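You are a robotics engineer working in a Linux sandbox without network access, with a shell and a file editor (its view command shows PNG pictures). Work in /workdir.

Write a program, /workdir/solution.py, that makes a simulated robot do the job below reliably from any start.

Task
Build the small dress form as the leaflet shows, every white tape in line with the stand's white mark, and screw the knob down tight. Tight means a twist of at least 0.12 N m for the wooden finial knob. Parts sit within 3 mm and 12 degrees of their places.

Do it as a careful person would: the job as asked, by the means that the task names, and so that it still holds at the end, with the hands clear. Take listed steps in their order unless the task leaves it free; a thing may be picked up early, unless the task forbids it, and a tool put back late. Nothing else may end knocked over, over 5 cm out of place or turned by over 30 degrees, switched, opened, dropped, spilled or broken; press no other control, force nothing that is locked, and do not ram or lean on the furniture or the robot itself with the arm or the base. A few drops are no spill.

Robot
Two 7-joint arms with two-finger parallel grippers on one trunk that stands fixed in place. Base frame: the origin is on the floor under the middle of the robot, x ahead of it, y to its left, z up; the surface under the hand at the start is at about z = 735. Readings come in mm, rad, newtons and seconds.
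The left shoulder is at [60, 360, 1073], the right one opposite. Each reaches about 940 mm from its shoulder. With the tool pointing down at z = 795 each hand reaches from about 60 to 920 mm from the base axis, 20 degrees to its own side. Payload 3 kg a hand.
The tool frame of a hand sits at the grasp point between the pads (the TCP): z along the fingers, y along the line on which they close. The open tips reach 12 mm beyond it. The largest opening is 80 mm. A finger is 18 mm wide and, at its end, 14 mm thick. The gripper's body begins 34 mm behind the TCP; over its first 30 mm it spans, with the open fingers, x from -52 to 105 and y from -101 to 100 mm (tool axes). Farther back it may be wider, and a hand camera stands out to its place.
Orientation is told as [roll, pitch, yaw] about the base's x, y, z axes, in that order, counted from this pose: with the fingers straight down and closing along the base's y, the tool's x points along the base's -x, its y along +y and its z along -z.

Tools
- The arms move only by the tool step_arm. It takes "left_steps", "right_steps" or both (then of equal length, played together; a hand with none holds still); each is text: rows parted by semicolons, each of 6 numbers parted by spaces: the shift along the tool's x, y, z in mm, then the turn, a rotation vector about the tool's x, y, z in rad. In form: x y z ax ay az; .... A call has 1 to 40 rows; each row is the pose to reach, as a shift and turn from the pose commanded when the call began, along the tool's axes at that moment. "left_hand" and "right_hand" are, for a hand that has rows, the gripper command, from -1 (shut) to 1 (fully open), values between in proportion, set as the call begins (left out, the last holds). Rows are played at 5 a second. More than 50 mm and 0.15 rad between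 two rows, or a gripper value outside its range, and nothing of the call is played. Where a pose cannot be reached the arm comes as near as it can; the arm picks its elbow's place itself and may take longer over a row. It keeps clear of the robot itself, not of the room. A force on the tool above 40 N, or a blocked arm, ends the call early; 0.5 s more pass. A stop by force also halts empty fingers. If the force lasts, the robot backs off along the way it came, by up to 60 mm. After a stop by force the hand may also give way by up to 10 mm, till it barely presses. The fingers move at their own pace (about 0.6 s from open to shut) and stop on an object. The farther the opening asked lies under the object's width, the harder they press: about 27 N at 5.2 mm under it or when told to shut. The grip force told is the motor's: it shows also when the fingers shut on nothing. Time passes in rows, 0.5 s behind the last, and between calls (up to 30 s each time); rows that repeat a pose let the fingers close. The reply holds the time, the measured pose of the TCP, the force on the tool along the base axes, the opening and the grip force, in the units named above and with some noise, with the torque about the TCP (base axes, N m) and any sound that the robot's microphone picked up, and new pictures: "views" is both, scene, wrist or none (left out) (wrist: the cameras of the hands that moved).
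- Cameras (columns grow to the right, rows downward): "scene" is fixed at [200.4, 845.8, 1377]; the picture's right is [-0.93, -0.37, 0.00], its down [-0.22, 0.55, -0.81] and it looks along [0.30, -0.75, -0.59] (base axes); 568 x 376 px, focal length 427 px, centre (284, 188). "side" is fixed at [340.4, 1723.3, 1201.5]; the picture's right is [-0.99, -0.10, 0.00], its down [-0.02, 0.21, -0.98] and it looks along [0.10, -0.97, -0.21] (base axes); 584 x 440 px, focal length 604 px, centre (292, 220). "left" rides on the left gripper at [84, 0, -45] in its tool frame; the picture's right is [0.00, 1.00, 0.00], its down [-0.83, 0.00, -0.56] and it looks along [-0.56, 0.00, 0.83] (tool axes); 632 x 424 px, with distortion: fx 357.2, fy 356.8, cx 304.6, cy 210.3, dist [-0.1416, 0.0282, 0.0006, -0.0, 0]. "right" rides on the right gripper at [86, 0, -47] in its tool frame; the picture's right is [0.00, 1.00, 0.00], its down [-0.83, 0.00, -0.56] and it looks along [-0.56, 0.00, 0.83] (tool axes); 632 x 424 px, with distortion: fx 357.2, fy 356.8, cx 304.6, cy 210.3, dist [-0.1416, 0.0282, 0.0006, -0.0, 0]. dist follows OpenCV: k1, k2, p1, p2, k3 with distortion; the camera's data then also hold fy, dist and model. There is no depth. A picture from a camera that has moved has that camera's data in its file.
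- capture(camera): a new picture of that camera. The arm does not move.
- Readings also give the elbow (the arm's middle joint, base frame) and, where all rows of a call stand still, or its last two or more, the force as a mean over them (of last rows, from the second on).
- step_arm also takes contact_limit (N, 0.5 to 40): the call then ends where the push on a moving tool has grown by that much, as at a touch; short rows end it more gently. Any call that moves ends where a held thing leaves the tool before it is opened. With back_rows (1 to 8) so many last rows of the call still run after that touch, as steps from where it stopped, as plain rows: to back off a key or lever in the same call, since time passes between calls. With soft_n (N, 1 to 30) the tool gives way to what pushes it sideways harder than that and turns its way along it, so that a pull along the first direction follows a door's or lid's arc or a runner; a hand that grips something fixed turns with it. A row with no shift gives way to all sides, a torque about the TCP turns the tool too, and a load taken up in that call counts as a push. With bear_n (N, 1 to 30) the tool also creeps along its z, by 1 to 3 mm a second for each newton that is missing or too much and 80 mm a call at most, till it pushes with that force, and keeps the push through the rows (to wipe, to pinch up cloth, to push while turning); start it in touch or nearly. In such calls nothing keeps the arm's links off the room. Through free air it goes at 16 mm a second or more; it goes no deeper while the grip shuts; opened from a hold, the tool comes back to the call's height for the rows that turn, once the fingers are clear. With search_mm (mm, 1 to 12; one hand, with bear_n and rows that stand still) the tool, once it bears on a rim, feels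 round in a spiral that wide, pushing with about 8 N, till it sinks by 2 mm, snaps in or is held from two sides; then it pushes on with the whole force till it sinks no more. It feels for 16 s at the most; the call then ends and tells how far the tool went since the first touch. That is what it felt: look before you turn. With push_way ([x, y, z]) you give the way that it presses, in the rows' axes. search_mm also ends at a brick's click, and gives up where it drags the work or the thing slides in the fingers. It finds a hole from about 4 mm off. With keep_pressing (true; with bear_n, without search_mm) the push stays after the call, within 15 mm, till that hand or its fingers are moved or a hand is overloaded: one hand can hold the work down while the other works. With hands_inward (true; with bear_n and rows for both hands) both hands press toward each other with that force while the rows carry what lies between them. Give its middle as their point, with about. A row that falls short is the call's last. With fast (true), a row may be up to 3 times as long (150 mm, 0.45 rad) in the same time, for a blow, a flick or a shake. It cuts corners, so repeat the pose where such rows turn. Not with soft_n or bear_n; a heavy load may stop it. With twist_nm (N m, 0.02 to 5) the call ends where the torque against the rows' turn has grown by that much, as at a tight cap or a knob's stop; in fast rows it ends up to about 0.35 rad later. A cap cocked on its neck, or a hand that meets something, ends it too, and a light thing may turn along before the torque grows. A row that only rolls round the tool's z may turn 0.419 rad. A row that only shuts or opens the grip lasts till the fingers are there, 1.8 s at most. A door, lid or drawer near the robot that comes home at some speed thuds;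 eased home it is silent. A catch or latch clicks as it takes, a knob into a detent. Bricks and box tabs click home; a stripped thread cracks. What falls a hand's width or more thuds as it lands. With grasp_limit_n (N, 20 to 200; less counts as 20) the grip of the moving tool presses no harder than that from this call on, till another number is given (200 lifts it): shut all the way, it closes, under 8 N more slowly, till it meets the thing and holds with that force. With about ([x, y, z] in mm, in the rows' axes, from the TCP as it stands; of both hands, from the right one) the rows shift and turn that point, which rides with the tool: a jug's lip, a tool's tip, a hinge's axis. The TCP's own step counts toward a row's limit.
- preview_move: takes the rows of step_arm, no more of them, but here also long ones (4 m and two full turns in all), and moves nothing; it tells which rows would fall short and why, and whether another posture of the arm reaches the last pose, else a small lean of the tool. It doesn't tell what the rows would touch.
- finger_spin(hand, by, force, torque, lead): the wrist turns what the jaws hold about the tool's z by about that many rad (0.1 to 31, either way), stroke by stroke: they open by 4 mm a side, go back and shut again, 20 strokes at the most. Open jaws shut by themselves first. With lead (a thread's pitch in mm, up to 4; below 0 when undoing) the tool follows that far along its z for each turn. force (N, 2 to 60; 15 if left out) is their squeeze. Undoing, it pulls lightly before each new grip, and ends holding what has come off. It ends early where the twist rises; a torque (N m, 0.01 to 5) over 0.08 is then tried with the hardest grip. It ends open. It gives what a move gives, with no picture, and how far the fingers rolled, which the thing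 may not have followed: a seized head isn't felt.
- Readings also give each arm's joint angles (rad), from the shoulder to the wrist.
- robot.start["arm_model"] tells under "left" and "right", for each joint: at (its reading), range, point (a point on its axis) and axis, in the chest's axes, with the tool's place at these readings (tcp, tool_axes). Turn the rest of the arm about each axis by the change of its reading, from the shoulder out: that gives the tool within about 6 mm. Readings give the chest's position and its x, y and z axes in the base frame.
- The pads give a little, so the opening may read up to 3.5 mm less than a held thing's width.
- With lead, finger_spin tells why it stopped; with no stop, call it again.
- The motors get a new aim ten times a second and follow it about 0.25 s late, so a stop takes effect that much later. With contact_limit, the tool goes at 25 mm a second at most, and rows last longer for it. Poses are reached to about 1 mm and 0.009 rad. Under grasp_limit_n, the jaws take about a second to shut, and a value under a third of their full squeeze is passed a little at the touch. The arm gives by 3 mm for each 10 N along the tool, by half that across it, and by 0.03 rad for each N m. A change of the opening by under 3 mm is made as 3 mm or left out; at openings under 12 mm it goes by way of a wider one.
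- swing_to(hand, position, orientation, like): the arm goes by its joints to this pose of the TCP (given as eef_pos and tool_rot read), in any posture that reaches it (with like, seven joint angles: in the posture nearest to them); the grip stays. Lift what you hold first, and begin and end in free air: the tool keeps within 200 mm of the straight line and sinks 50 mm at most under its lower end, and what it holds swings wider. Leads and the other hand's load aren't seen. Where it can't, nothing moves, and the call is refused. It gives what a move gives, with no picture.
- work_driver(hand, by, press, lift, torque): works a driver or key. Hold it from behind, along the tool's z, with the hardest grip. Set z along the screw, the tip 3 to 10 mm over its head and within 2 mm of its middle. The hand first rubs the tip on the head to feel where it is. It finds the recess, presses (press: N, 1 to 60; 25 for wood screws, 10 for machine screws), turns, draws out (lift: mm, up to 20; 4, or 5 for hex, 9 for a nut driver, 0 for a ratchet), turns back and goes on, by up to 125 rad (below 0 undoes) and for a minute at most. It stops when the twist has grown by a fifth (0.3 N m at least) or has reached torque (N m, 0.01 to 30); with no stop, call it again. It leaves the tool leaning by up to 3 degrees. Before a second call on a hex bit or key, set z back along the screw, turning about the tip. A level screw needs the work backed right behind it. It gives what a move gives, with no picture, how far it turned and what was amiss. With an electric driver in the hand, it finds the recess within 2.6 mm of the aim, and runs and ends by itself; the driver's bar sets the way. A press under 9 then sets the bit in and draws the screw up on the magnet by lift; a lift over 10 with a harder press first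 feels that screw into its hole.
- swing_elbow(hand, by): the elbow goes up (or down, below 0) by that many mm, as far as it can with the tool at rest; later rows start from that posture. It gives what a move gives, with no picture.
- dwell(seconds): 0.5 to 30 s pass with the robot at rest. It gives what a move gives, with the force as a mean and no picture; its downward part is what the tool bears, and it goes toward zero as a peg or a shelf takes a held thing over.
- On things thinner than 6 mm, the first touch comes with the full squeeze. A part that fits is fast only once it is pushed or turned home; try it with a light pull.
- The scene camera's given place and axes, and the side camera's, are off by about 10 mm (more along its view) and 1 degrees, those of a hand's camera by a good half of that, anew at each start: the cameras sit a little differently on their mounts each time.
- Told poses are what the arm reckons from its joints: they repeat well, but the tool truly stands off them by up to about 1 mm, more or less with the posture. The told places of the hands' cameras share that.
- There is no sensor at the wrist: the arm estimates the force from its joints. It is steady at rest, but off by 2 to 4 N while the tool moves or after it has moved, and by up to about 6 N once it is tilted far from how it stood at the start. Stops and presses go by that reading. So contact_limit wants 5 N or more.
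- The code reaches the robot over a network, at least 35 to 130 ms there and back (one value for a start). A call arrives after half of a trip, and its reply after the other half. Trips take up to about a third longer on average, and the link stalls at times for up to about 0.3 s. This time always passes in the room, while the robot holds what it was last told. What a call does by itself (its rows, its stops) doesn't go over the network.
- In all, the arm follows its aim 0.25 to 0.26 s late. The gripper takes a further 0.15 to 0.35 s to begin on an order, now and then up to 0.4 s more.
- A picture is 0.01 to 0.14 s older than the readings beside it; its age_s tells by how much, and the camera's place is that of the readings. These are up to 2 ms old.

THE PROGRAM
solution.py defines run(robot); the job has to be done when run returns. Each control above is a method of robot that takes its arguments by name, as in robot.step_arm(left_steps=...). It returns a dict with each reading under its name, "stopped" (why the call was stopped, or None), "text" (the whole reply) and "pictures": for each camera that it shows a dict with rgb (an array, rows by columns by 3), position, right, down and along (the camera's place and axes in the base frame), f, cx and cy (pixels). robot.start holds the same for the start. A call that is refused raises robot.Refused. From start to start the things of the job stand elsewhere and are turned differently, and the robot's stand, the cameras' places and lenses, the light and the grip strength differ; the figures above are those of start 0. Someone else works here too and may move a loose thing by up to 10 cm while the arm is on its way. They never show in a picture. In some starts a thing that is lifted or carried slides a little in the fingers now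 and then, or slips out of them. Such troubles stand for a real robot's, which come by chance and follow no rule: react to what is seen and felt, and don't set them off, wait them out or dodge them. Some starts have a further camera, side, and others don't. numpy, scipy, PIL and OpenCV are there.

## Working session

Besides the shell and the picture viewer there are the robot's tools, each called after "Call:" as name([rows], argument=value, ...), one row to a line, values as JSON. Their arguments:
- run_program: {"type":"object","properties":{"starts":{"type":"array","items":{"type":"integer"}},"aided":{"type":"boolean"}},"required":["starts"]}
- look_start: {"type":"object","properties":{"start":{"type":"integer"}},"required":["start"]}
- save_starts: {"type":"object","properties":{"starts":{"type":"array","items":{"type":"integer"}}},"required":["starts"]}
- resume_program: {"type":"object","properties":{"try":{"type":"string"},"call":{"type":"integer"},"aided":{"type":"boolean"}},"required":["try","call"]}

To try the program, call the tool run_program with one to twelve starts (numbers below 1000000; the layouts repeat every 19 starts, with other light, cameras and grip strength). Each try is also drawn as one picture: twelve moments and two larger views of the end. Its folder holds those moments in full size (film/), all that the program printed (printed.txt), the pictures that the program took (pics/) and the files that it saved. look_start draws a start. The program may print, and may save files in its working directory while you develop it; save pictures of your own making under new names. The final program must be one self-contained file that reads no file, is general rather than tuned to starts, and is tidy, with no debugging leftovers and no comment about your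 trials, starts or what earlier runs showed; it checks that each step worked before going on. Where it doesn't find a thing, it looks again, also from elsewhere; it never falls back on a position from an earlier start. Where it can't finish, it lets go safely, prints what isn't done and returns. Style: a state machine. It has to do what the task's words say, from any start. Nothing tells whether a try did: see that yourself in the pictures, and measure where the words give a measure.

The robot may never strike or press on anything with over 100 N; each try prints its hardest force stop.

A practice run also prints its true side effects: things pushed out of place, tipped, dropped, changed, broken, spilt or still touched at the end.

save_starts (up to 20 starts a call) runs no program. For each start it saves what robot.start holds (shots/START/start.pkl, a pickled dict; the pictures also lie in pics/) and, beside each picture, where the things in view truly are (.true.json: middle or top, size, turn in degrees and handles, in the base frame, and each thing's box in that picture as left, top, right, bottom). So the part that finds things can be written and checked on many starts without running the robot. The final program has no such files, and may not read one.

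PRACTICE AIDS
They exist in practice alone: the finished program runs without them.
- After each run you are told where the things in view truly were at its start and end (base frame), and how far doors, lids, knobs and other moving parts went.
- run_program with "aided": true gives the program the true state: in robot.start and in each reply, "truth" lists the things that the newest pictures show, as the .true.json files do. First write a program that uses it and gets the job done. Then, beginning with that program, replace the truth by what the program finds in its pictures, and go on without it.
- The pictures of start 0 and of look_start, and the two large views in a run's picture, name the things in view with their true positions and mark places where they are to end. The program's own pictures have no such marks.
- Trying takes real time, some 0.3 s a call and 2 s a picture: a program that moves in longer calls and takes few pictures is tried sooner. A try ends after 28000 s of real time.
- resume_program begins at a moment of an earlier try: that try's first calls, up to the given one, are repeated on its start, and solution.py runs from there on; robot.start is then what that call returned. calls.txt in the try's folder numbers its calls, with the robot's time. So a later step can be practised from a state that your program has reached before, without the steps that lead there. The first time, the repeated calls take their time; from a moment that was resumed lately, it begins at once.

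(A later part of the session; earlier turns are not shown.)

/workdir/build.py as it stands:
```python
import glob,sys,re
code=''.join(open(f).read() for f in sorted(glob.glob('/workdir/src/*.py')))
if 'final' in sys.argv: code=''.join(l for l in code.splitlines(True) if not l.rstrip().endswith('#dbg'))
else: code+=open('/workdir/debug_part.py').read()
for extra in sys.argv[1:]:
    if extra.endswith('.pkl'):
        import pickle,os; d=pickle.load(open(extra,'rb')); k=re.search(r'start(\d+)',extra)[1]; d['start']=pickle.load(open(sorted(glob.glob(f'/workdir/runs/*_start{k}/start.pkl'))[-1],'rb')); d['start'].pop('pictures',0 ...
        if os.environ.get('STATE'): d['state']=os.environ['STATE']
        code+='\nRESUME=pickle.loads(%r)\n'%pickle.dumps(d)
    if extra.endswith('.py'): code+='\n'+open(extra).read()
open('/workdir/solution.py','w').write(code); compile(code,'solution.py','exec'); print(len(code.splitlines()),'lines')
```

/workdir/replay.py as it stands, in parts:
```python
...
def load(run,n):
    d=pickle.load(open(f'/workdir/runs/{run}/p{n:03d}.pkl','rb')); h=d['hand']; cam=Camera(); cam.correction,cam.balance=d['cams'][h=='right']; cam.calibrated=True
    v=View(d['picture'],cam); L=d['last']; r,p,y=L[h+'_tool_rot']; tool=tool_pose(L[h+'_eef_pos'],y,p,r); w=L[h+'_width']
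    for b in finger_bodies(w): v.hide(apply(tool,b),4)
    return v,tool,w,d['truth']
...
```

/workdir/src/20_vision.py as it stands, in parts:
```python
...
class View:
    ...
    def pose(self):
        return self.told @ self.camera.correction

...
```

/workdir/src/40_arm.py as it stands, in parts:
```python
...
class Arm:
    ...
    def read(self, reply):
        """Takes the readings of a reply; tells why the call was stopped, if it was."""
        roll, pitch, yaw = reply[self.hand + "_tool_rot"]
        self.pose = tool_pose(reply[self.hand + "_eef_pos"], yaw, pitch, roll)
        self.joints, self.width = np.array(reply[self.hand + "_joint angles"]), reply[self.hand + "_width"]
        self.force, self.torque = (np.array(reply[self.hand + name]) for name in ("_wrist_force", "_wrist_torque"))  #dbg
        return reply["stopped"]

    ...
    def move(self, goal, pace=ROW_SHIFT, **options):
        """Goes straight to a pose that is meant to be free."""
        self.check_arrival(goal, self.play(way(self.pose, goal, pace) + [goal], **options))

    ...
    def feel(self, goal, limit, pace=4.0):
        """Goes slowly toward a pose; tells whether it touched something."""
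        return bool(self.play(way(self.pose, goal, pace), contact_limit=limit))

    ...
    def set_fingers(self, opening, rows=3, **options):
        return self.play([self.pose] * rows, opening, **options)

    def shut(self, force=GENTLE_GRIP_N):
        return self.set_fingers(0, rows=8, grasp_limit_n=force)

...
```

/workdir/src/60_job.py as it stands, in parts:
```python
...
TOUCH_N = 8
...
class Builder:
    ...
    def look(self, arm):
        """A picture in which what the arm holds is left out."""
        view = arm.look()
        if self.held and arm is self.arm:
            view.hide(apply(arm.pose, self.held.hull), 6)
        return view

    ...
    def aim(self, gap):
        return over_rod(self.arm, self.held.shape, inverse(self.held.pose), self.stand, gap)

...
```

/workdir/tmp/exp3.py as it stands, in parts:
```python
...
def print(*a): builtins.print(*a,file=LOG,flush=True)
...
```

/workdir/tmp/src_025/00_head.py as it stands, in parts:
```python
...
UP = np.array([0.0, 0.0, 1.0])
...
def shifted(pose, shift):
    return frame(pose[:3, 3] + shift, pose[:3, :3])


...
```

Call:
run_program(starts=[126,127,128,129,130,131,132,133], aided=true)

```text
start 126: the program ran to its end; ended at 810 s after 423 calls; force stops 0; side effects: none; picture: runs/041_start126/film.png
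truly, at the start (base frame, mm): iron dress form stand middle [484.0, 86.0, 869.0], turned -178.0 degrees; turned column middle [468.0, -38.0, 761.0], turned 72.0 degrees; purple felt slice middle [511.0, -124.0, 751.0], turned -65.0 degrees; blue felt slice middle [458.0, 470.0, 751.0], turned 93.0 degrees; teal felt slice middle [373.0, -141.0, 751.0], turned 57.0 degrees; green felt slice middle [624.0, 15.0, 751.0], turned -49.0 degrees; yellow felt slice middle [347.0, -243.0, 751.0], turned -147.0 degrees; orange felt slice middle [421.0, 360.0, 751.0], turned -11.0 degrees; red felt slice middle [327.0, 112.0, 751.0], turned -9.0 degrees; pink felt slice middle [612.0, -242.0, 752.0], turned -83.0 degrees; cream felt neck middle [487.0, -303.0, 749.0], turned 166.0 degrees; brass neck cap middle [340.0, 212.0, 746.0], turned 167.0 degrees; wooden finial knob middle [458.0, 204.0, 756.0], turned -24.0 degrees; dress form project board middle [477.0, 52.0, 738.0], turned -90.0 degrees; dress form leaflet middle [853.0, 203.0, 868.0], turned -73.0 degrees
truly, at the end (base frame, mm): iron dress form stand middle [484.0, 87.0, 869.0], turned 180.0 degrees; turned column middle [484.0, 86.0, 779.0], turned 59.0 degrees; purple felt slice middle [484.0, 85.0, 809.0], turned -179.0 degrees; blue felt slice middle [484.0, 85.0, 829.0], turned -180.0 degrees; teal felt slice middle [484.0, 86.0, 849.0], turned -180.0 degrees; green felt slice middle [484.0, 87.0, 869.0], turned -180.0 degrees; yellow felt slice middle [484.0, 90.0, 889.0], turned -180.0 degrees; orange felt slice middle [484.0, 92.0, 909.0], turned 180.0 degrees; red felt slice middle [484.0, 92.0, 929.0], turned 180.0 degrees; pink felt slice middle [484.0, 89.0, 950.0], turned 180.0 degrees;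 cream felt neck middle [484.0, 88.0, 969.0], turned -179.0 degrees; brass neck cap middle [484.0, 87.0, 982.0], turned 33.0 degrees; wooden finial knob middle [484.0, 87.0, 1003.0], turned -112.0 degrees
column: on the stand
purple slice: on the stand
blue slice: on the stand
teal slice: on the stand
green slice: on the stand
yellow slice: on the stand
orange slice: on the stand
red slice: on the stand
pink slice: on the stand
neck: on the stand
neck cap: on the stand
knob: it isn't where it was
knob: on the stand
knob: tight
The dress form is built.

start 127: the program ran to its end; ended at 850 s after 435 calls; force stops 0; side effects: none; picture: runs/041_start127/film.png
truly, at the start (base frame, mm): iron dress form stand middle [504.0, -40.0, 869.0], turned -141.0 degrees; turned column middle [364.0, 126.0, 761.0], turned 77.0 degrees; purple felt slice middle [324.0, -349.0, 751.0], turned -54.0 degrees; blue felt slice middle [483.0, 357.0, 751.0], turned -148.0 degrees; teal felt slice middle [383.0, -250.0, 751.0], turned -173.0 degrees; green felt slice middle [607.0, 226.0, 751.0], turned 145.0 degrees; yellow felt slice middle [410.0, -483.0, 751.0], turned 138.0 degrees; orange felt slice middle [338.0, 349.0, 751.0], turned -122.0 degrees; red felt slice middle [325.0, 35.0, 751.0], turned 5.0 degrees; pink felt slice middle [650.0, -336.0, 752.0], turned 65.0 degrees; cream felt neck middle [500.0, -228.0, 749.0], turned -105.0 degrees; brass neck cap middle [570.0, 333.0, 746.0], turned 0.0 degrees; wooden finial knob middle [399.0, 193.0, 756.0], turned -128.0 degrees; dress form leaflet middle [793.0, 136.0, 868.0], turned -84.0 degrees; dress form project board middle [475.0, -60.0, 738.0], turned -90.0 degrees
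truly, at the end (base frame, mm): iron dress form stand middle [505.0, -39.0, 869.0], turned -143.0 degrees; turned column middle [505.0, -39.0, 779.0], turned 95.0 degrees; purple felt slice middle [507.0, -40.0, 809.0], turned -141.0 degrees; blue felt slice middle [506.0, -41.0, 829.0], turned -142.0 degrees; teal felt slice middle [506.0, -40.0, 849.0], turned -142.0 degrees; green felt slice middle [505.0, -39.0, 869.0], turned -142.0 degrees; yellow felt slice middle [503.0, -37.0, 889.0], turned -143.0 degrees; orange felt slice middle [503.0, -35.0, 909.0], turned -142.0 degrees; red felt slice middle [503.0, -35.0, 929.0], turned -142.0 degrees; pink felt slice middle [505.0, -38.0, 950.0], turned -142.0 degrees; cream felt neck middle [505.0, -39.0, 969.0], turned -25.0 degrees; brass neck cap middle [505.0, -39.0, 982.0], turned -82.0 degrees; wooden finial knob middle [505.0, -39.0, 1003.0], turned -47.0 degrees
green slice: it isn't where it was
green slice: it was set aside to be taken anew
column: on the stand
purple slice: on the stand
blue slice: on the stand
teal slice: on the stand
green slice: on the stand
yellow slice: on the stand
orange slice: on the stand
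red slice: on the stand
pink slice: on the stand
neck: on the stand
neck cap: on the stand
knob: on the stand
knob: tight
The dress form is built.

start 128: the program ran to its end; ended at 971 s after 508 calls; force stops 1, the hardest at 40 N; side effects: none; picture: runs/041_start128/film.png
truly, at the start (base frame, mm): iron dress form stand middle [572.0, -145.0, 869.0], turned 93.0 degrees; turned column middle [360.0, 32.0, 761.0], turned -106.0 degrees; purple felt slice middle [426.0, -264.0, 751.0], turned 170.0 degrees; blue felt slice middle [629.0, 393.0, 751.0], turned 33.0 degrees; teal felt slice middle [419.0, -160.0, 751.0], turned 159.0 degrees; green felt slice middle [667.0, 44.0, 751.0], turned -166.0 degrees; yellow felt slice middle [634.0, -395.0, 751.0], turned 127.0 degrees; orange felt slice middle [499.0, -23.0, 751.0], turned -116.0 degrees; red felt slice middle [545.0, 256.0, 751.0], turned 130.0 degrees; pink felt slice middle [712.0, -168.0, 751.0], turned 127.0 degrees; cream felt neck middle [546.0, 85.0, 749.0], turned 17.0 degrees; brass neck cap middle [440.0, 213.0, 746.0], turned 6.0 degrees; wooden finial knob middle [391.0, 209.0, 756.0], turned 140.0 degrees; dress form leaflet middle [844.0, 113.0, 868.0], turned -88.0 degrees; dress form project board middle [525.0, -10.0, 738.0], turned -90.0 degrees
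truly, at the end (base frame, mm): iron dress form stand middle [569.0, -146.0, 869.0], turned 88.0 degrees; turned column middle [568.0, -146.0, 779.0], turned -17.0 degrees; purple felt slice middle [568.0, -146.0, 809.0], turned 87.0 degrees; blue felt slice middle [567.0, -146.0, 829.0], turned 86.0 degrees; teal felt slice middle [568.0, -146.0, 849.0], turned 86.0 degrees; green felt slice middle [570.0, -145.0, 869.0], turned 88.0 degrees; yellow felt slice middle [573.0, -146.0, 889.0], turned 90.0 degrees; orange felt slice middle [574.0, -146.0, 909.0], turned 90.0 degrees; red felt slice middle [574.0, -146.0, 929.0], turned 90.0 degrees; pink felt slice middle [571.0, -146.0, 950.0], turned 90.0 degrees; cream felt neck middle [569.0, -146.0, 969.0], turned -31.0 degrees; brass neck cap middle [569.0, -146.0, 982.0], turned -109.0 degrees; wooden finial knob middle [569.0, -146.0, 1003.0], turned -134.0 degrees
green slice: it was set aside to be taken anew
pink slice: it was set aside to be taken anew
column: on the stand
purple slice: it isn't where it was
purple slice: on the stand
blue slice: on the stand
teal slice: on the stand
green slice: on the stand
yellow slice: on the stand
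orange slice: on the stand
red slice: on the stand
pink slice: on the stand
neck: on the stand
neck cap: on the stand
knob: on the stand
knob: stopped in row 6 (left hand): the force on the tool passed its limit at 40 N (the readings are from after the stop); the commanded pose is now the measured one
knob: on the stand
knob: tight
The dress form is built.

start 129: the program ran to its end; ended at 897 s after 458 calls; force stops 0; side effects: none; picture: runs/041_start129/film.png
truly, at the start (base frame, mm): iron dress form stand middle [469.0, -37.0, 869.0], turned -75.0 degrees; turned column middle [428.0, 174.0, 761.0], turned 119.0 degrees; purple felt slice middle [494.0, -236.0, 751.0], turned 66.0 degrees; blue felt slice middle [510.0, 401.0, 751.0], turned -93.0 degrees; teal felt slice middle [396.0, -272.0, 751.0], turned -84.0 degrees; green felt slice middle [644.0, -43.0, 751.0], turned 177.0 degrees; yellow felt slice middle [409.0, -449.0, 751.0], turned -22.0 degrees; orange felt slice middle [348.0, 144.0, 751.0], turned 3.0 degrees; red felt slice middle [337.0, 311.0, 751.0], turned 2.0 degrees; pink felt slice middle [593.0, -299.0, 752.0], turned 109.0 degrees; cream felt neck middle [523.0, -452.0, 749.0], turned -87.0 degrees; brass neck cap middle [508.0, 129.0, 746.0], turned 83.0 degrees; wooden finial knob middle [318.0, -92.0, 756.0], turned -1.0 degrees; dress form leaflet middle [837.0, 187.0, 868.0], turned -85.0 degrees; dress form project board middle [482.0, -22.0, 738.0], turned -89.0 degrees
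truly, at the end (base frame, mm): iron dress form stand middle [470.0, -37.0, 869.0], turned -80.0 degrees; turned column middle [470.0, -37.0, 779.0], turned 121.0 degrees; purple felt slice middle [471.0, -36.0, 809.0], turned -80.0 degrees; blue felt slice middle [471.0, -36.0, 829.0], turned -80.0 degrees; teal felt slice middle [470.0, -36.0, 849.0], turned -80.0 degrees; green felt slice middle [469.0, -37.0, 869.0], turned -80.0 degrees; yellow felt slice middle [466.0, -38.0, 889.0], turned -79.0 degrees; orange felt slice middle [465.0, -38.0, 909.0], turned -80.0 degrees; red felt slice middle [465.0, -38.0, 929.0], turned -78.0 degrees; pink felt slice middle [468.0, -37.0, 950.0], turned -80.0 degrees; cream felt neck middle [470.0, -37.0, 968.0], turned 37.0 degrees; brass neck cap middle [470.0, -37.0, 982.0], turned 112.0 degrees; wooden finial knob middle [470.0, -37.0, 1003.0], turned 27.0 degrees
column: it isn't where it was
column: on the stand
purple slice: on the stand
blue slice: on the stand
teal slice: on the stand
green slice: on the stand
yellow slice: on the stand
orange slice: on the stand
red slice: on the stand
pink slice: on the stand
neck: the right arm didn't get where it should: stopped (right hand): the held thing left the tool; the commanded pose is now the measured one
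neck: on the stand
neck cap: on the stand
knob: on the stand
knob: tight
The dress form is built.

start 130: the program ran to its end; ended at 500 s after 269 calls; force stops 0; side effects: none; picture: runs/041_start130/film.png
truly, at the start (base frame, mm): iron dress form stand middle [524.0, -34.0, 869.0], turned 171.0 degrees; turned column middle [327.0, -192.0, 761.0], turned 156.0 degrees; purple felt slice middle [435.0, -245.0, 751.0], turned -119.0 degrees; blue felt slice middle [573.0, 409.0, 751.0], turned -35.0 degrees; teal felt slice middle [343.0, -71.0, 751.0], turned 124.0 degrees; green felt slice middle [529.0, 71.0, 751.0], turned -10.0 degrees; yellow felt slice middle [343.0, -454.0, 750.0], turned 43.0 degrees; orange felt slice middle [416.0, 177.0, 751.0], turned -159.0 degrees; red felt slice middle [406.0, 406.0, 751.0], turned 36.0 degrees; pink felt slice middle [633.0, -343.0, 752.0], turned -28.0 degrees; cream felt neck middle [467.0, -379.0, 749.0], turned -72.0 degrees; brass neck cap middle [504.0, 145.0, 746.0], turned 14.0 degrees; wooden finial knob middle [308.0, -332.0, 756.0], turned -155.0 degrees; dress form leaflet middle [805.0, 114.0, 868.0], turned -91.0 degrees; dress form project board middle [475.0, -10.0, 738.0], turned -90.0 degrees
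truly, at the end (base frame, mm): iron dress form stand middle [524.0, -34.0, 869.0], turned 171.0 degrees; turned column middle [524.0, -34.0, 779.0], turned 98.0 degrees; purple felt slice middle [523.0, -35.0, 809.0], turned 170.0 degrees; blue felt slice middle [524.0, -35.0, 829.0], turned 171.0 degrees; teal felt slice middle [523.0, -35.0, 849.0], turned 171.0 degrees; green felt slice middle [524.0, -34.0, 869.0], turned 171.0 degrees; yellow felt slice middle [473.0, -430.0, 751.0], turned 63.0 degrees; orange felt slice middle [416.0, 177.0, 751.0], turned -159.0 degrees; red felt slice middle [406.0, 406.0, 751.0], turned 36.0 degrees; pink felt slice middle [633.0, -343.0, 752.0], turned -28.0 degrees; cream felt neck middle [467.0, -379.0, 749.0], turned -72.0 degrees; brass neck cap middle [504.0, 145.0, 746.0], turned 14.0 degrees; wooden finial knob middle [308.0, -332.0, 756.0], turned -155.0 degrees
green slice: it was set aside to be taken anew
yellow slice: it isn't where it was
yellow slice: it was set aside to be taken anew
column: on the stand
purple slice: on the stand
blue slice: on the stand
teal slice: on the stand
green slice: on the stand
yellow slice: it doesn't show in its place
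Not done, as the yellow slice is nowhere to be seen. Not in place: yellow slice, orange slice, red slice, pink slice, neck, neck cap, knob

start 131: the program ran to its end; ended at 783 s after 406 calls; force stops 0; side effects: none; picture: runs/041_start131/film.png
truly, at the start (base frame, mm): iron dress form stand middle [401.0, 207.0, 869.0], turned -178.0 degrees; turned column middle [494.0, 334.0, 761.0], turned 80.0 degrees; purple felt slice middle [531.0, -348.0, 751.0], turned -141.0 degrees; blue felt slice middle [663.0, 352.0, 751.0], turned 168.0 degrees; teal felt slice middle [372.0, -170.0, 751.0], turned -123.0 degrees; green felt slice middle [682.0, 169.0, 751.0], turned -108.0 degrees; yellow felt slice middle [393.0, -314.0, 751.0], turned -167.0 degrees; orange felt slice middle [533.0, 77.0, 751.0], turned 14.0 degrees; red felt slice middle [409.0, 366.0, 751.0], turned 155.0 degrees; pink felt slice middle [702.0, -372.0, 752.0], turned 18.0 degrees; cream felt neck middle [416.0, -3.0, 749.0], turned -91.0 degrees; brass neck cap middle [347.0, -20.0, 746.0], turned -58.0 degrees; wooden finial knob middle [381.0, -78.0, 756.0], turned -88.0 degrees; dress form project board middle [529.0, -31.0, 738.0], turned -90.0 degrees; dress form leaflet middle [868.0, 94.0, 868.0], turned -98.0 degrees
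truly, at the end (base frame, mm): iron dress form stand middle [402.0, 207.0, 869.0], turned 180.0 degrees; turned column middle [401.0, 206.0, 779.0], turned 166.0 degrees; purple felt slice middle [401.0, 205.0, 809.0], turned -180.0 degrees; blue felt slice middle [402.0, 205.0, 829.0], turned -179.0 degrees; teal felt slice middle [401.0, 206.0, 849.0], turned 179.0 degrees; green felt slice middle [401.0, 207.0, 869.0], turned -180.0 degrees; yellow felt slice middle [402.0, 210.0, 889.0], turned -180.0 degrees; orange felt slice middle [401.0, 212.0, 909.0], turned -180.0 degrees; red felt slice middle [402.0, 212.0, 929.0], turned -180.0 degrees; pink felt slice middle [402.0, 208.0, 950.0], turned 180.0 degrees; cream felt neck middle [402.0, 207.0, 969.0], turned -59.0 degrees; brass neck cap middle [402.0, 207.0, 982.0], turned -156.0 degrees; wooden finial knob middle [402.0, 207.0, 1003.0], turned -145.0 degrees
green slice: it was set aside to be taken anew
column: on the stand
purple slice: on the stand
blue slice: on the stand
teal slice: on the stand
green slice: on the stand
yellow slice: on the stand
orange slice: on the stand
red slice: on the stand
pink slice: on the stand
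neck: on the stand
neck cap: on the stand
knob: on the stand
knob: tight
The dress form is built.

start 132: the program ran to its end; ended at 796 s after 431 calls; force stops 0; side effects: none; picture: runs/041_start132/film.png
truly, at the start (base frame, mm): iron dress form stand middle [570.0, -60.0, 869.0], turned -90.0 degrees; turned column middle [478.0, 37.0, 761.0], turned 21.0 degrees; purple felt slice middle [436.0, -291.0, 751.0], turned -173.0 degrees; blue felt slice middle [505.0, 332.0, 751.0], turned -79.0 degrees; teal felt slice middle [452.0, -72.0, 751.0], turned 146.0 degrees; green felt slice middle [657.0, 277.0, 751.0], turned -10.0 degrees; yellow felt slice middle [476.0, -519.0, 749.0], turned 119.0 degrees; orange felt slice middle [551.0, 204.0, 751.0], turned -59.0 degrees; red felt slice middle [370.0, 261.0, 751.0], turned 51.0 degrees; pink felt slice middle [628.0, -375.0, 752.0], turned -157.0 degrees; cream felt neck middle [581.0, -506.0, 747.0], turned -23.0 degrees; brass neck cap middle [550.0, 28.0, 746.0], turned -76.0 degrees; wooden finial knob middle [369.0, -50.0, 756.0], turned 71.0 degrees; dress form project board middle [525.0, -60.0, 738.0], turned -90.0 degrees; dress form leaflet middle [864.0, 89.0, 868.0], turned -83.0 degrees
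truly, at the end (base frame, mm): iron dress form stand middle [569.0, -59.0, 869.0], turned -92.0 degrees; turned column middle [569.0, -59.0, 779.0], turned -58.0 degrees; purple felt slice middle [571.0, -59.0, 809.0], turned -90.0 degrees; blue felt slice middle [571.0, -59.0, 829.0], turned -92.0 degrees; teal felt slice middle [571.0, -60.0, 849.0], turned -92.0 degrees; green felt slice middle [569.0, -59.0, 869.0], turned -92.0 degrees; yellow felt slice middle [566.0, -59.0, 889.0], turned -91.0 degrees; orange felt slice middle [565.0, -59.0, 909.0], turned -91.0 degrees; red felt slice middle [565.0, -59.0, 929.0], turned -91.0 degrees; pink felt slice middle [568.0, -59.0, 950.0], turned -91.0 degrees; cream felt neck middle [570.0, -60.0, 969.0], turned 153.0 degrees; brass neck cap middle [569.0, -59.0, 982.0], turned 32.0 degrees; wooden finial knob middle [569.0, -59.0, 1003.0], turned -47.0 degrees
neck cap: it was set aside to be taken anew
column: on the stand
purple slice: on the stand
blue slice: on the stand
teal slice: on the stand
green slice: on the stand
yellow slice: on the stand
orange slice: on the stand
red slice: on the stand
pink slice: on the stand
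neck: it isn't between the fingers
neck: on the stand
neck cap: on the stand
knob: on the stand
knob: tight
The dress form is built.

start 133: the program ran to its end; ended at 793 s after 420 calls; force stops 0; side effects: none; picture: runs/041_start133/film.png
truly, at the start (base frame, mm): iron dress form stand middle [506.0, 8.0, 869.0], turned 112.0 degrees; turned column middle [304.0, 66.0, 761.0], turned 7.0 degrees; purple felt slice middle [539.0, -356.0, 751.0], turned 49.0 degrees; blue felt slice middle [514.0, 455.0, 751.0], turned 132.0 degrees; teal felt slice middle [352.0, -81.0, 751.0], turned -143.0 degrees; green felt slice middle [566.0, 321.0, 751.0], turned 99.0 degrees; yellow felt slice middle [349.0, -325.0, 751.0], turned 66.0 degrees; orange felt slice middle [487.0, 231.0, 751.0], turned 9.0 degrees; red felt slice middle [361.0, 323.0, 751.0], turned -137.0 degrees; pink felt slice middle [626.0, -179.0, 752.0], turned -137.0 degrees; cream felt neck middle [504.0, 118.0, 749.0], turned -4.0 degrees; brass neck cap middle [487.0, 162.0, 746.0], turned -101.0 degrees; wooden finial knob middle [449.0, -110.0, 756.0], turned -5.0 degrees; dress form project board middle [482.0, 45.0, 738.0], turned -89.0 degrees; dress form leaflet middle [870.0, 186.0, 868.0], turned -105.0 degrees
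truly, at the end (base frame, mm): iron dress form stand middle [506.0, 7.0, 869.0], turned 111.0 degrees; turned column middle [506.0, 7.0, 779.0], turned 77.0 degrees; purple felt slice middle [504.0, 6.0, 809.0], turned 110.0 degrees; blue felt slice middle [504.0, 6.0, 829.0], turned 111.0 degrees; teal felt slice middle [505.0, 6.0, 849.0], turned 111.0 degrees; green felt slice middle [506.0, 7.0, 869.0], turned 111.0 degrees; yellow felt slice middle [509.0, 8.0, 889.0], turned 110.0 degrees; orange felt slice middle [511.0, 9.0, 909.0], turned 110.0 degrees; red felt slice middle [510.0, 9.0, 929.0], turned 112.0 degrees; pink felt slice middle [507.0, 7.0, 950.0], turned 111.0 degrees; cream felt neck middle [506.0, 7.0, 968.0], turned 17.0 degrees; brass neck cap middle [506.0, 7.0, 982.0], turned -88.0 degrees; wooden finial knob middle [506.0, 7.0, 1003.0], turned 84.0 degrees
column: on the stand
purple slice: on the stand
blue slice: on the stand
teal slice: on the stand
green slice: on the stand
yellow slice: on the stand
orange slice: on the stand
red slice: on the stand
pink slice: on the stand
neck: on the stand
neck cap: on the stand
knob: it isn't where it was
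knob: on the stand
knob: tight
The dress form is built.
```

```bash
cd /workdir && grep -v swing runs/041_start130/log.txt | grep -n -i "yellow\|RECOVER\|GIVE" | cut -c1-210 | tail -32; echo; grep -v swing runs/041_start130/log.txt | awk '$1>=190 && $1<=232' | cut -c1-200
```

```text
19: 50   90  186   yellow slice [341.4 -454.7 747.6] yaw 43 tilt 10 s0.99 ERR [-1.6 -0.7 -2.4] -0.2 T12
31: 67  150  229 plan right yellow slice False 77.40 [341.3 -455.3 751.1 7.5 20.5 -44.9]
33: 70  157  234 seen yellow slice [337.3 -451.0 751.0] yaw 29 tilt 0 s0.03 ERR [-7.7 56.0 6.0] -12.6 T0 merit 0.01 k070_yellowslice.jpg
34: 70  157  234 RECOVER
49: 92  194  267   yellow slice [343.8 -508.4 742.1] yaw 39 tilt 4 s1.00 ERR [-1.2 -1.4 -2.9] -2.7 T0
52: 92  194  268 plan right yellow slice False 77.40 [343.6 -508.2 745.6 -0.1 -12.2 129.3]
54: 95  207  276 seen yellow slice [343.6 -506.8 745.4] yaw 42 tilt 0 s0.90 ERR [-1.4 0.2 0.4] 0.5 T0 merit 0.90 k095_yellowslice.jpg
56: 98  210  279 between 0.85 [0.4 0.0 0.1 -0.0 -0.4 0.1] k098_yellowslice.jpg
60:105  224  291 seen yellow slice [343.4 -506.1 745.3] yaw 41 tilt 0 s0.90 ERR [-1.6 -0.1 0.3] 0.1 T0 merit 0.90 k105_yellowslice.jpg
146:197  378  434 plan right yellow slice True 60.30 [347.9 -502.2 748.9 0.0 -0.2 41.1]
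148:200  382  436 seen yellow slice [343.5 -505.7 745.8] yaw 41 tilt 0 s0.97 ERR [-1.5 0.3 0.8] -0.0 T0 merit 0.97 k200_yellowslice.jpg
150:203  385  439 between 0.97 [-0.3 -0.4 0.3 -0.2 -0.1 -0.3] k203_yellowslice.jpg
153:208  396  448 held yellow slice [522.9 -28.8 1025.1] yaw 171 tilt 0 s0.87 ERR [-1.1 -0.8 0.1] 0.7 T1 slid [-1.6 0.2 0.0 0.3 0.1 -0.2] 36.30 k208_yellowslice.jpg
158:211  399  452 still yellow slice [523.6 -30.8 987.2] yaw 170 tilt 0 s0.89 ERR [-1.4 0.2 0.2] 0.2 T1 [-0.3 -0.4 0.4 0.2 -0.4 0.2] depth 19.77 k211_yellowslice.jpg
160:215  405  460 seat yellow slice [-0.0 0.1 0.9 -0.1 -0.0 4.3] merit 0.02 k215_yellowslice.jpg
161:215  405  460 RECOVER
165:236  436  488 seat yellow slice [0.0 -0.2 0.4 0.1 0.0 3.2] merit 0.03 k236_yellowslice.jpg
175:254  465  521 seat yellow slice [0.1 -0.3 0.0 0.1 0.1 2.9] merit 0.04 k254_yellowslice.jpg
185:269  500  561 seat yellow slice [0.1 -0.3 -0.4 0.2 0.1 2.9] merit 0.05 k269_yellowslice.jpg
193:269  500  572 GIVE_UP

190  367  423 held green slice [526.5 -33.7 1025.5] yaw 171 tilt 1 s0.80 ERR [1.5 0.3 -0.5] 2.0 T3 slid [-1.2 -0.0 -0.5 0.7 0.8 0.2] 32.00 k190_greenslice.jpg
190  367  423 stand stand [524.1 -33.4 750.0] yaw 170 tilt 0 s0.75 ERR [0.1 0.6] -0.7 T0 mark 0.62 k190_stand.jpg
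190  367  423 miss [-2.3 0.6 -18.5 0.5 -0.9 -0.7]
190  367  423 THREAD
192  370  427 thread [0.2 -0.0 0.7 -0.1 -0.1 0.2] [0.0 -0.7 2.3]
193  370  428 still green slice [524.7 -33.1 987.8] yaw 170 tilt 1 s0.94 ERR [1.7 -0.1 -0.2] 2.3 T4 [-0.3 -0.1 -0.1 0.6 0.0 0.2] depth 19.21 k193_greenslice.jpg
195  374  431 INSPECT
197  378  434 seat green slice [0.4 -0.1 0.1 -0.1 0.0 0.6] merit 0.80 k197_greenslice.jpg
197  378  434 PLAN_NEXT
197  378  434 plan right yellow slice True 60.30 [347.9 -502.2 748.9 0.0 -0.2 41.1]
197  378  434 APPROACH
200  382  436 seen yellow slice [343.5 -505.7 745.8] yaw 41 tilt 0 s0.97 ERR [-1.5 0.3 0.8] -0.0 T0 merit 0.97 k200_yellowslice.jpg
202  385  438 GRASP
203  385  439 between 0.97 [-0.3 -0.4 0.3 -0.2 -0.1 -0.3] k203_yellowslice.jpg
204  388  441 width 36.60 [-1.4 0.2 4.2]
205  391  443 ALIGN
208  396  448 held yellow slice [522.9 -28.8 1025.1] yaw 171 tilt 0 s0.87 ERR [-1.1 -0.8 0.1] 0.7 T1 slid [-1.6 0.2 0.0 0.3 0.1 -0.2] 36.30 k208_yellowslice.jpg
208  396  448 stand stand [523.1 -34.4 750.0] yaw 170 tilt 0 s0.80 ERR [-0.9 -0.4] -0.5 T0 mark 0.68 k208_stand.jpg
208  396  448 miss [0.7 -2.3 -18.1 -0.2 -0.2 -0.3]
208  396  448 THREAD
210  399  451 thread [0.2 -0.1 0.6 -0.1 -0.1 -0.1] [-0.1 0.8 0.7]
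211  399  452 still yellow slice [523.6 -30.8 987.2] yaw 170 tilt 0 s0.89 ERR [-1.4 0.2 0.2] 0.2 T1 [-0.3 -0.4 0.4 0.2 -0.4 0.2] depth 19.77 k211_yellowslice.jpg
213  403  457 INSPECT
215  405  460 seat yellow slice [-0.0 0.1 0.9 -0.1 -0.0 4.3] merit 0.02 k215_yellowslice.jpg
215  405  460 RECOVER
217  408  462 LOOK_ROUND
```

```bash
cd /workdir && grep -v swing runs/041_start128/log.txt | awk '/STEADY_FORM/{p=1} p' | grep -v "   .* slice\|   neck\|   column" | cut -c1-190 | head -48
```

```text
328  600  655 STEADY_FORM
328  600  655 hold left [1.0 0.0 -0.0] [-0.0 -1.0 -0.0]
332  607  659 stand stand [572.2 -145.1 749.5] yaw 93 tilt 0 s0.90 ERR [0.2 -0.1] -0.3 T0 mark 0.00 k332_stand.jpg
335  613  666 waist 50.00 [-0.4 -1.8 0.9] [-13.0 19.0 62.0]
337  618  680 SCREW
341  624  697 knob knob [572.1 -145.1 1008.6] yaw 93 tilt 0 s0.61 ERR [0.1 -0.1 0.6]  T0 merit 0.61 gap 6.01 k341_knob.jpg
341  624  697 check 0.82
344  630  718 stroke False -0.05 25.50 [0.0 0.8 0.3]
348  640  743 stroke False -0.07 26.00 [0.8 -0.2 -0.9]
352  648  765 stroke False -0.21 25.80 [1.1 -0.4 0.4]
356  657  787 stroke False 0.01 25.50 [0.3 1.0 0.3]
360  666  812 stroke False -0.29 26.00 [0.8 0.7 0.1]
364  676  836 stroke False -0.15 25.80 [0.6 -0.1 0.4]
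368  685  867 stroke False 0.01 25.80 [0.0 0.8 -0.7]
372  694  893 stroke False -0.03 26.00 [0.4 1.5 0.4]
376  704  929 stroke False -0.25 25.80 [0.7 0.7 0.6]
380  713  962 stroke False -0.21 25.80 [0.8 -0.3 0.1]
384  722  995 stroke False -0.16 26.00 [0.5 0.3 -0.2]
388  730 1025 stroke False -0.05 25.50 [2.0 -0.2 0.4]
392  740 1060 stroke False -0.11 25.50 [-0.3 0.4 0.2]
394  745 1075 TIGHTEN
398  754 1104 knob knob [572.4 -145.2 1004.2] yaw 93 tilt 0 s0.66 ERR [0.4 -0.2 0.2]  T0 merit 0.66 gap 1.64 k398_knob.jpg
398  754 1104 check 0.90
401  760 1126 stroke False -0.16 26.00 [0.4 2.0 0.4]
405  769 1159 stroke False -0.17 25.80 [-0.6 0.2 -0.7]
409  778 1191 stroke False -0.12 25.50 [-0.4 1.5 -0.2]
413  786 1221 stroke False 0.47 26.00 [-0.4 1.4 0.1]
417  795 1246 stroke False 0.18 26.00 [0.2 -1.1 -0.3]
421  804 1276 stroke False 0.38 26.00 [1.3 0.6 -0.5]
425  812 1303    ! step_arm stopped in row 6 (left hand): the force on the tool passed its limit at 40 N (the readings are from after the stop); the commanded pose is now the measured one []
425  812 1303 stroke True -0.05 25.80 [0.9 0.7 0.4]
427  816 1316 RECOVER
436  833 1333 LOOK_ROUND
455  860 1354 TAKE_STOCK
455  860 1355 stand stand [572.6 -145.5 749.8] yaw 91 tilt 0 s0.82 ERR [0.6 -0.5] 2.3 T0
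455  860 1355 seat knob [-0.0 0.1 -2.9 -0.1 -0.3 0.1] merit 0.88 k455_knob.jpg
455  860 1355 STEADY_FORM
455  860 1355 hold right [1.0 0.0 -0.0] [-0.0 -1.0 -0.0]
459  868 1361 stand stand [572.2 -146.2 749.7] yaw 91 tilt 0 s0.88 ERR [0.2 -1.2] 2.1 T0 mark 0.07 k459_stand.jpg
462  875 1370 waist 50.20 [3.8 8.5 -3.5] [-1.0 -64.0 -62.0]
464  880 1393 SCREW
468  886 1424 knob knob [571.8 -145.9 1002.6] yaw 91 tilt 0 s0.76 ERR [-0.2 0.1 0.6]  T0 merit 0.76 gap 0.01 k468_knob.jpg
468  886 1424 check 0.98
469  888 1432 TIGHTEN
473  897 1479 knob knob [571.8 -145.6 1002.5] yaw 91 tilt 0 s0.82 ERR [0.8 0.4 0.5]  T0 merit 0.82 gap -0.10 k473_knob.jpg
473  897 1479 check 0.94
476  904 1507 stroke False 0.38 25.50 [-1.8 0.0 -0.6]
480  912 1545 stroke False 0.48 25.80 [2.0 -0.6 -2.7]
```

```bash
cd /workdir/runs/041_start130 && grep -E "^(209|21[0-6]) " -A22 texts.txt | grep -E "^2[01][0-9] |heard|stopped|width|eef_pos" | cut -c1-220; python -c "
import cv2,numpy as np
ims=[cv2.resize(cv2.imread(f),None,fx=.5,fy=.5,interpolation=cv2.INTER_AREA) for f in ['k208_yellowslice.jpg','k211_yellowslice.jpg','k215_yellowslice.jpg']]
import pickle
p=pickle.load(open('p214.pkl','rb')); print([(t['name'],t['centre'],t['tilt']) for t in p['truth'] if 'yellow' in t['name']])
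for n in range(215,270):
    try: p=pickle.load(open('p%03d.pkl'%n,'rb'))
    except: continue
    y=[(t['centre'],t['tilt']) for t in p['truth'] if 'yellow' in t['name']]
    if y: print(n,p['hand'],y); last=p; k=n
    if y and len(ims)<4: ims.append(p['picture']['rgb'][::-1,::-1,::-1])
cv2.imwrite('/workdir/tmp/o2.png',np.vstack([np.hstack(ims[:2]),np.hstack(ims[2:4])]))"
```

```text
209 step_arm {'right_steps': '3 rows, last  1.12664 2.17083 13.10860 -0.00309 0.00334 0.00480'} 
left_eef_pos: [449.9, 480.3, 1280.2]
left_width: 54.1
right_eef_pos: [519.8, -30.5, 1021.4]
right_width: 36.3
210 step_arm {'right_steps': '9 rows, last  -0.47393 -0.15259 24.81885 -0.00309 0.00334 0.00480', 'contact_limit': 8} 
left_eef_pos: [450.0, 480.2, 1280.3]
left_width: 54.1
right_eef_pos: [519.5, -30.3, 997.2]
right_width: 36.3
211 capture {'camera': 'right'} 
212 step_arm {'right_steps': '5 rows, last  0.00000 0.00000 0.00000 0.00000 0.00000 0.00000', 'right_hand': 0.5074536677434529} 
left_eef_pos: [449.9, 480.3, 1280.2]
left_width: 54.1
right_eef_pos: [518.8, -30.2, 996.5]
right_width: 60.1
213 step_arm {'right_steps': '4 rows, last  0.27840 0.18560 -92.79940 0.00000 0.00000 0.00000'} 
left_eef_pos: [449.9, 480.2, 1280.3]
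left_width: 54.1
right_eef_pos: [518.4, -30.0, 1090.1]
right_width: 60.4
214 capture {'camera': 'right'} 
215 swing_to {'hand': 'right', 'position': [450.0, -450.0, 1280.0], 'orientation': [0.0, 0.0, 1.5707963267948963], 'like': '..'} 
left_eef_pos: [450.1, 480.1, 1280.2]
left_width: 54.1
right_eef_pos: [450.1, -450.8, 1280.5]
right_width: 60.4
216 step_arm {'left_steps': '3 rows, last  0.00000 0.00000 0.00000 0.00000 0.00000 0.00000', 'left_hand': 1.0} 
left_eef_pos: [450.1, 480.2, 1280.2]
left_width: 79.9
right_eef_pos: [450.6, -449.9, 1280.3]
right_width: 60.4
[('yellow felt slice', [525.0, -24.0, 1087.0], 15)]
220 left [([467.0, -455.0, 1287.0], 38)]
222 left [([467.0, -455.0, 1287.0], 38)]
224 left [([467.0, -454.0, 1287.0], 38)]
226 left [([466.0, -455.0, 1287.0], 37)]
229 right [([476.0, -106.0, 1136.0], 42)]
231 right [([656.0, -105.0, 1135.0], 41)]
233 right [([657.0, -344.0, 1138.0], 33)]
235 right [([476.0, -343.0, 1137.0], 32)]
238 left [([465.0, -455.0, 1279.0], 21)]
240 left [([465.0, -454.0, 1279.0], 19)]
242 left [([466.0, -454.0, 1278.0], 18)]
244 left [([466.0, -454.0, 1277.0], 16)]
247 right [([424.0, -101.0, 1128.0], 29)]
249 right [([601.0, -106.0, 1127.0], 28)]
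251 right [([658.0, -418.0, 1126.0], 27)]
253 right [([487.0, -475.0, 1126.0], 26)]
257 left [([466.0, -455.0, 1272.0], 5)]
259 left [([466.0, -455.0, 1272.0], 5)]
261 left [([466.0, -455.0, 1272.0], 5)]
264 right [([441.0, -45.0, 1114.0], 42)]
266 right [([682.0, -342.0, 1127.0], 22)]
268 right [([490.0, -334.0, 1110.0], 41)]
```

View /workdir/tmp/o2.png

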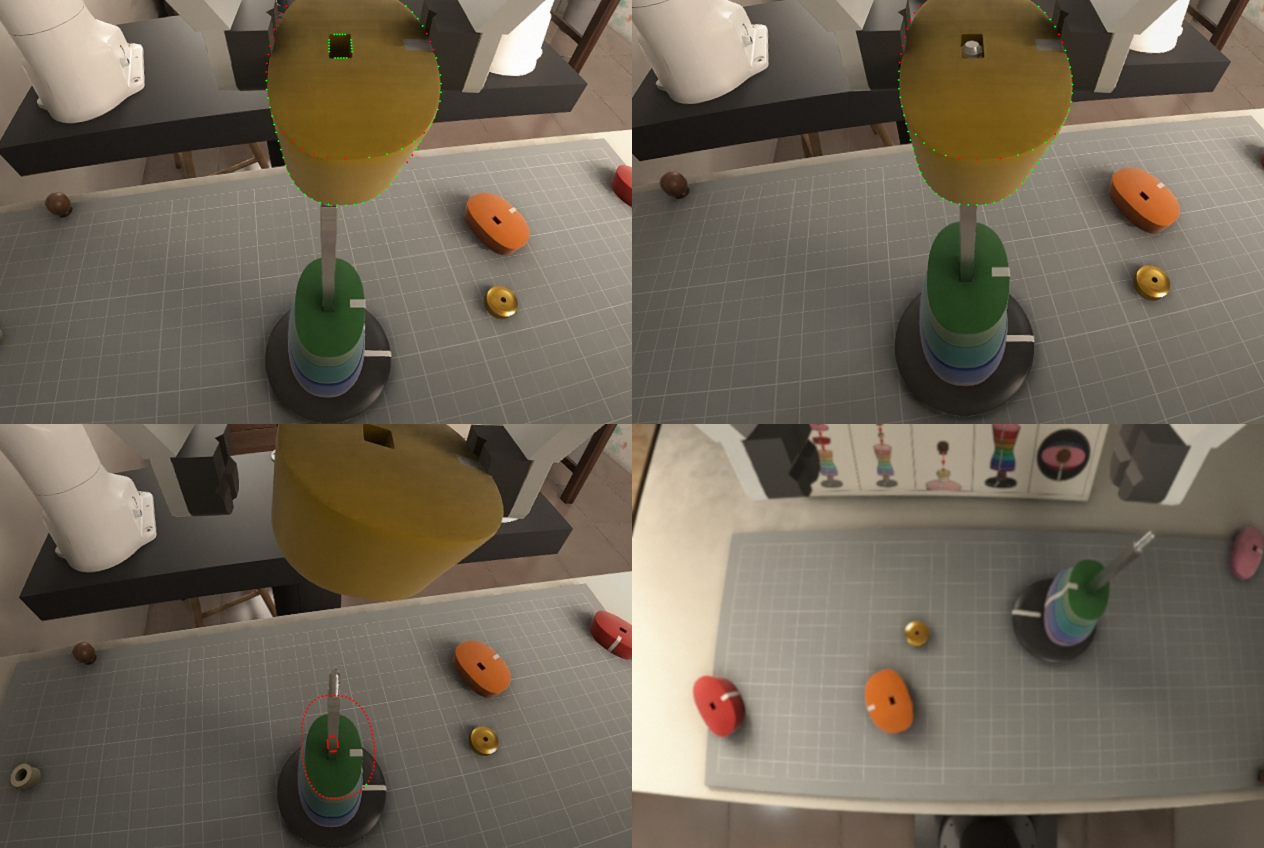

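```bash
cd /workdir && cat tmp/x_grip.py | head -30; ls runs/041_start130/s2*.pkl | tr '\n' ' '; cat > tmp/x_stick.py <<'EOF'
def experiment(b):
    arm=b.arm
    def tell(s):
        v=arm.look(); cv2.imwrite('x%03d.jpg'%_D['n'],v.rgb[::-1,::-1,::-1]); t=_D['truth']['yellow felt slice']; st=_D['truth']['iron dress form stand']
        print(s,'| slice',t['centre'],t['tilt'],'stand',st['centre'],st['tilt'],'w',arm.width,'f',arm.force,'tcp',arm.pose[:3,3])
    b.held.support=0.87
    arm.move(b.aim(5),pace=10); arm.feel(b.aim(-20),TOUCH_N,pace=3); tell('threaded')
    arm.set_fingers(60.3,rows=5); tell('open 60')
    arm.set_fingers(60.3,rows=5); tell('wait')
    arm.set_fingers(70,rows=5); tell('open 70')
    arm.set_fingers(80,rows=5); tell('open 80')
    arm.move(shifted(arm.pose,90*UP)); tell('up')
EOF
cat > tmp/x_stick2.py <<'EOF'
def experiment(b):
    arm=b.arm
    def tell(s):
        v=arm.look(); cv2.imwrite('x%03d.jpg'%_D['n'],v.rgb[::-1,::-1,::-1]); t=_D['truth']['yellow felt slice']; st=_D['truth']['iron dress form stand']
        print(s,'| slice',t['centre'],t['tilt'],'stand',st['centre'],st['tilt'],'w',arm.width,'f',arm.force,'tcp',arm.pose[:3,3])
    arm.set_fingers(60.3,rows=2); tell('open 60')
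    arm.set_fingers(70,rows=5); tell('open 70')
    arm.set_fingers(80,rows=5); tell('open 80')
    arm.move(shifted(arm.pose,90*UP)); tell('up')
EOF
python build.py runs/041_start130/s208.pkl tmp/x_stick2.py
```

```text
def experiment(b):
    global grips
    all_grips = grips
    def one(spins, pitch, back):
        def g(shape, direct):
            for spin in spins:
                grip = tool_pose((0, shape.middle[1], GRIP_HEIGHT.get(shape, 13.5)), spin * DEGREE) @ frame((-back, 0, 0), turn([0, pitch * DEGREE, 0]))
                yield grip, min(80, np.ptp(apply(inverse(grip), shape.points)[:, 1]) + 12), 0
        return g
    def tell(tag):
        b.arm.look(); n = b.plan.shape.name; t = _D['truth'][_TN.get(n, n.replace(' slice', ' felt slice'))]
        print(tag, _f(apply(inverse(b.arm.pose), t['centre'])), 'tilt', t['tilt'], 'yaw %.0f' % (wrap(t['yaw'] * DEGREE - yaw_of(b.arm.pose @ frame(axes=TOOL_DOWN))) / DEGREE), 'w', b.arm.width)
    for shape, spins, pitch, back in [(SLICES[6], (0, 180), 28, 12), (SLICES[3], (30, 150, 210, 330), 28, 0), (PINK, (0, 180), 28, 12), (SLICES[5], (0, 180), 28, 0), (SLICES[2], (0, 180), 0, 12), (SLICES[4], (30, 150, 210, 330), 0, 0)]:
        grips = one(spins, pitch, back)
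        b.plan = b.plan_for(shape, False)
        print('==', shape.name, spins, pitch, back, b.plan and b.plan.arm.hand)
        if not b.plan: continue
        try:
            b.approach(); b.grasp(); tell('lifted'); here = b.arm.pose
            for k in range(3):
                b.arm.park(); tell('parked'); b.arm.travel(here); 
            tell('back'); b.put_down(); b.arm.park()
        except Setback as e:
            print('SETBACK', e); b.held = None; b.arm.set_fingers(80); b.clear_hands(); b.arm.park()
runs/041_start130/s202.pkl runs/041_start130/s205.pkl runs/041_start130/s208.pkl runs/041_start130/s213.pkl runs/041_start130/s215.pkl runs/041_start130/s217.pkl runs/041_start130/s236.pkl runs/041_start130/s254.pkl runs/041_start130/s269.pkl 1922 lines
```

Call:
resume_program(try="041_start130", call=212, aided=true)

```text
start 130: the program ran to its end; ended at 408 s after 8 calls; force stops 0; side effects: df yellow is still touched; df yellow does not stay where it was left; picture: runs/042_start130/film.png
truly, at the start (base frame, mm): iron dress form stand middle [524.0, -34.0, 869.0], turned 171.0 degrees; turned column middle [327.0, -192.0, 761.0], turned 156.0 degrees; purple felt slice middle [435.0, -245.0, 751.0], turned -119.0 degrees; blue felt slice middle [573.0, 409.0, 751.0], turned -35.0 degrees; teal felt slice middle [343.0, -71.0, 751.0], turned 124.0 degrees; green felt slice middle [529.0, 71.0, 751.0], turned -10.0 degrees; yellow felt slice middle [343.0, -454.0, 750.0], turned 43.0 degrees; orange felt slice middle [416.0, 177.0, 751.0], turned -159.0 degrees; red felt slice middle [406.0, 406.0, 751.0], turned 36.0 degrees; pink felt slice middle [633.0, -343.0, 752.0], turned -28.0 degrees; cream felt neck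 middle [467.0, -379.0, 749.0], turned -72.0 degrees; brass neck cap middle [504.0, 145.0, 746.0], turned 14.0 degrees; wooden finial knob middle [308.0, -332.0, 756.0], turned -155.0 degrees; dress form leaflet middle [805.0, 114.0, 868.0], turned -91.0 degrees; dress form project board middle [475.0, -10.0, 738.0], turned -90.0 degrees
truly, at the end (base frame, mm): iron dress form stand middle [524.0, -34.0, 869.0], turned 171.0 degrees; turned column middle [524.0, -34.0, 779.0], turned 99.0 degrees; purple felt slice middle [523.0, -35.0, 809.0], turned 170.0 degrees; blue felt slice middle [524.0, -35.0, 829.0], turned 171.0 degrees; teal felt slice middle [524.0, -35.0, 849.0], turned 171.0 degrees; green felt slice middle [524.0, -33.0, 869.0], turned 171.0 degrees; yellow felt slice middle [527.0, -15.0, 1085.0], turned 168.0 degrees; orange felt slice middle [416.0, 177.0, 751.0], turned -159.0 degrees; red felt slice middle [406.0, 406.0, 751.0], turned 36.0 degrees; pink felt slice middle [633.0, -343.0, 752.0], turned -28.0 degrees; cream felt neck middle [467.0, -379.0, 749.0], turned -72.0 degrees; brass neck cap middle [504.0, 145.0, 746.0], turned 14.0 degrees; wooden finial knob middle [308.0, -332.0, 756.0], turned -155.0 degrees; dress form project board middle [475.0, -10.0, 738.0], turned -90.0 degrees; dress form leaflet middle [805.0, 114.0, 868.0], turned -91.0 degrees
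open 60 | slice [525.0, -24.0, 990.0] 5 stand [525.0, -31.0, 870.0] 1 w 60.1 f [-0.1 -0.4  0.7] tcp [519.1 -30.1 996.5]
open 70 | slice [526.0, -20.0, 990.0] 7 stand [525.0, -29.0, 871.0] 2 w 69.6 f [ 0.1 -0.4  0.3] tcp [519.  -30.4 996.4]
open 80 | slice [527.0, -15.0, 991.0] 8 stand [525.0, -26.0, 871.0] 3 w 79.2 f [ 0.  -0.2 -0.3] tcp [518.9 -30.4 996.8]
up | slice [527.0, -15.0, 1085.0] 16 stand [524.0, -34.0, 869.0] 0 w 79.5 f [-1.1 -1.7 -1.1] tcp [ 518.8  -30.  1086.8]
```

```bash
cd /workdir && cat > tmp/x_stick2.py <<'EOF'
def experiment(b):
    arm=b.arm
    def tell(s):
        arm.robot.capture(camera='scene'); t=_D['truth']['yellow felt slice']; st=_D['truth']['iron dress form stand']
        print(s,'| slice',t['centre'],t['tilt'],'stand',st['centre'],st['tilt'],'w',arm.width,'t %.0f'%_D['time']); return t['centre'][2]<950
    tell('start')
    for k in range(3):
        arm.shut(); tell('shut')
        arm.set_fingers(54,rows=5)
        if tell('open'): return
    for k in range(10):
        arm.read(arm.robot.dwell(seconds=10))
        if tell('wait'): return
EOF
python build.py runs/041_start130/s208.pkl tmp/x_stick2.py
```

```text
1926 lines
```

Call:
resume_program(try="041_start130", call=212, aided=true)

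```text
start 130: the program ran to its end; ended at 416 s after 13 calls; force stops 0; side effects: none; picture: runs/043_start130/film.png
truly, at the start (base frame, mm): iron dress form stand middle [524.0, -34.0, 869.0], turned 171.0 degrees; turned column middle [327.0, -192.0, 761.0], turned 156.0 degrees; purple felt slice middle [435.0, -245.0, 751.0], turned -119.0 degrees; blue felt slice middle [573.0, 409.0, 751.0], turned -35.0 degrees; teal felt slice middle [343.0, -71.0, 751.0], turned 124.0 degrees; green felt slice middle [529.0, 71.0, 751.0], turned -10.0 degrees; yellow felt slice middle [343.0, -454.0, 750.0], turned 43.0 degrees; orange felt slice middle [416.0, 177.0, 751.0], turned -159.0 degrees; red felt slice middle [406.0, 406.0, 751.0], turned 36.0 degrees; pink felt slice middle [633.0, -343.0, 752.0], turned -28.0 degrees; cream felt neck middle [467.0, -379.0, 749.0], turned -72.0 degrees; brass neck cap middle [504.0, 145.0, 746.0], turned 14.0 degrees; wooden finial knob middle [308.0, -332.0, 756.0], turned -155.0 degrees; dress form leaflet middle [805.0, 114.0, 868.0], turned -91.0 degrees; dress form project board middle [475.0, -10.0, 738.0], turned -90.0 degrees
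truly, at the end (base frame, mm): iron dress form stand middle [524.0, -34.0, 869.0], turned 171.0 degrees; turned column middle [524.0, -34.0, 779.0], turned 98.0 degrees; purple felt slice middle [523.0, -35.0, 809.0], turned 170.0 degrees; blue felt slice middle [524.0, -35.0, 829.0], turned 171.0 degrees; teal felt slice middle [524.0, -34.0, 849.0], turned 171.0 degrees; green felt slice middle [524.0, -33.0, 869.0], turned 170.0 degrees; yellow felt slice middle [524.0, -31.0, 889.0], turned 171.0 degrees; orange felt slice middle [416.0, 177.0, 751.0], turned -159.0 degrees; red felt slice middle [406.0, 406.0, 751.0], turned 36.0 degrees; pink felt slice middle [633.0, -343.0, 752.0], turned -28.0 degrees; cream felt neck middle [467.0, -379.0, 749.0], turned -72.0 degrees; brass neck cap middle [504.0, 145.0, 746.0], turned 14.0 degrees; wooden finial knob middle [308.0, -332.0, 756.0], turned -155.0 degrees; dress form project board middle [475.0, -10.0, 738.0], turned -90.0 degrees; dress form leaflet middle [805.0, 114.0, 868.0], turned -91.0 degrees
start | slice [525.0, -23.0, 990.0] 5 stand [525.0, -31.0, 870.0] 1 w 60.1 t 402
shut | slice [524.0, -31.0, 990.0] 6 stand [524.0, -34.0, 869.0] 0 w 45.5 t 404
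open | slice [525.0, -27.0, 990.0] 7 stand [524.0, -33.0, 869.0] 1 w 54.1 t 406
shut | slice [524.0, -31.0, 990.0] 7 stand [524.0, -34.0, 869.0] 0 w 45.2 t 409
open | slice [524.0, -28.0, 991.0] 9 stand [524.0, -33.0, 869.0] 0 w 54.1 t 411
shut | slice [523.0, -35.0, 991.0] 6 stand [524.0, -34.0, 869.0] 0 w 37.0 t 414
open | slice [524.0, -31.0, 889.0] 0 stand [524.0, -34.0, 869.0] 0 w 54.1 t 416
```

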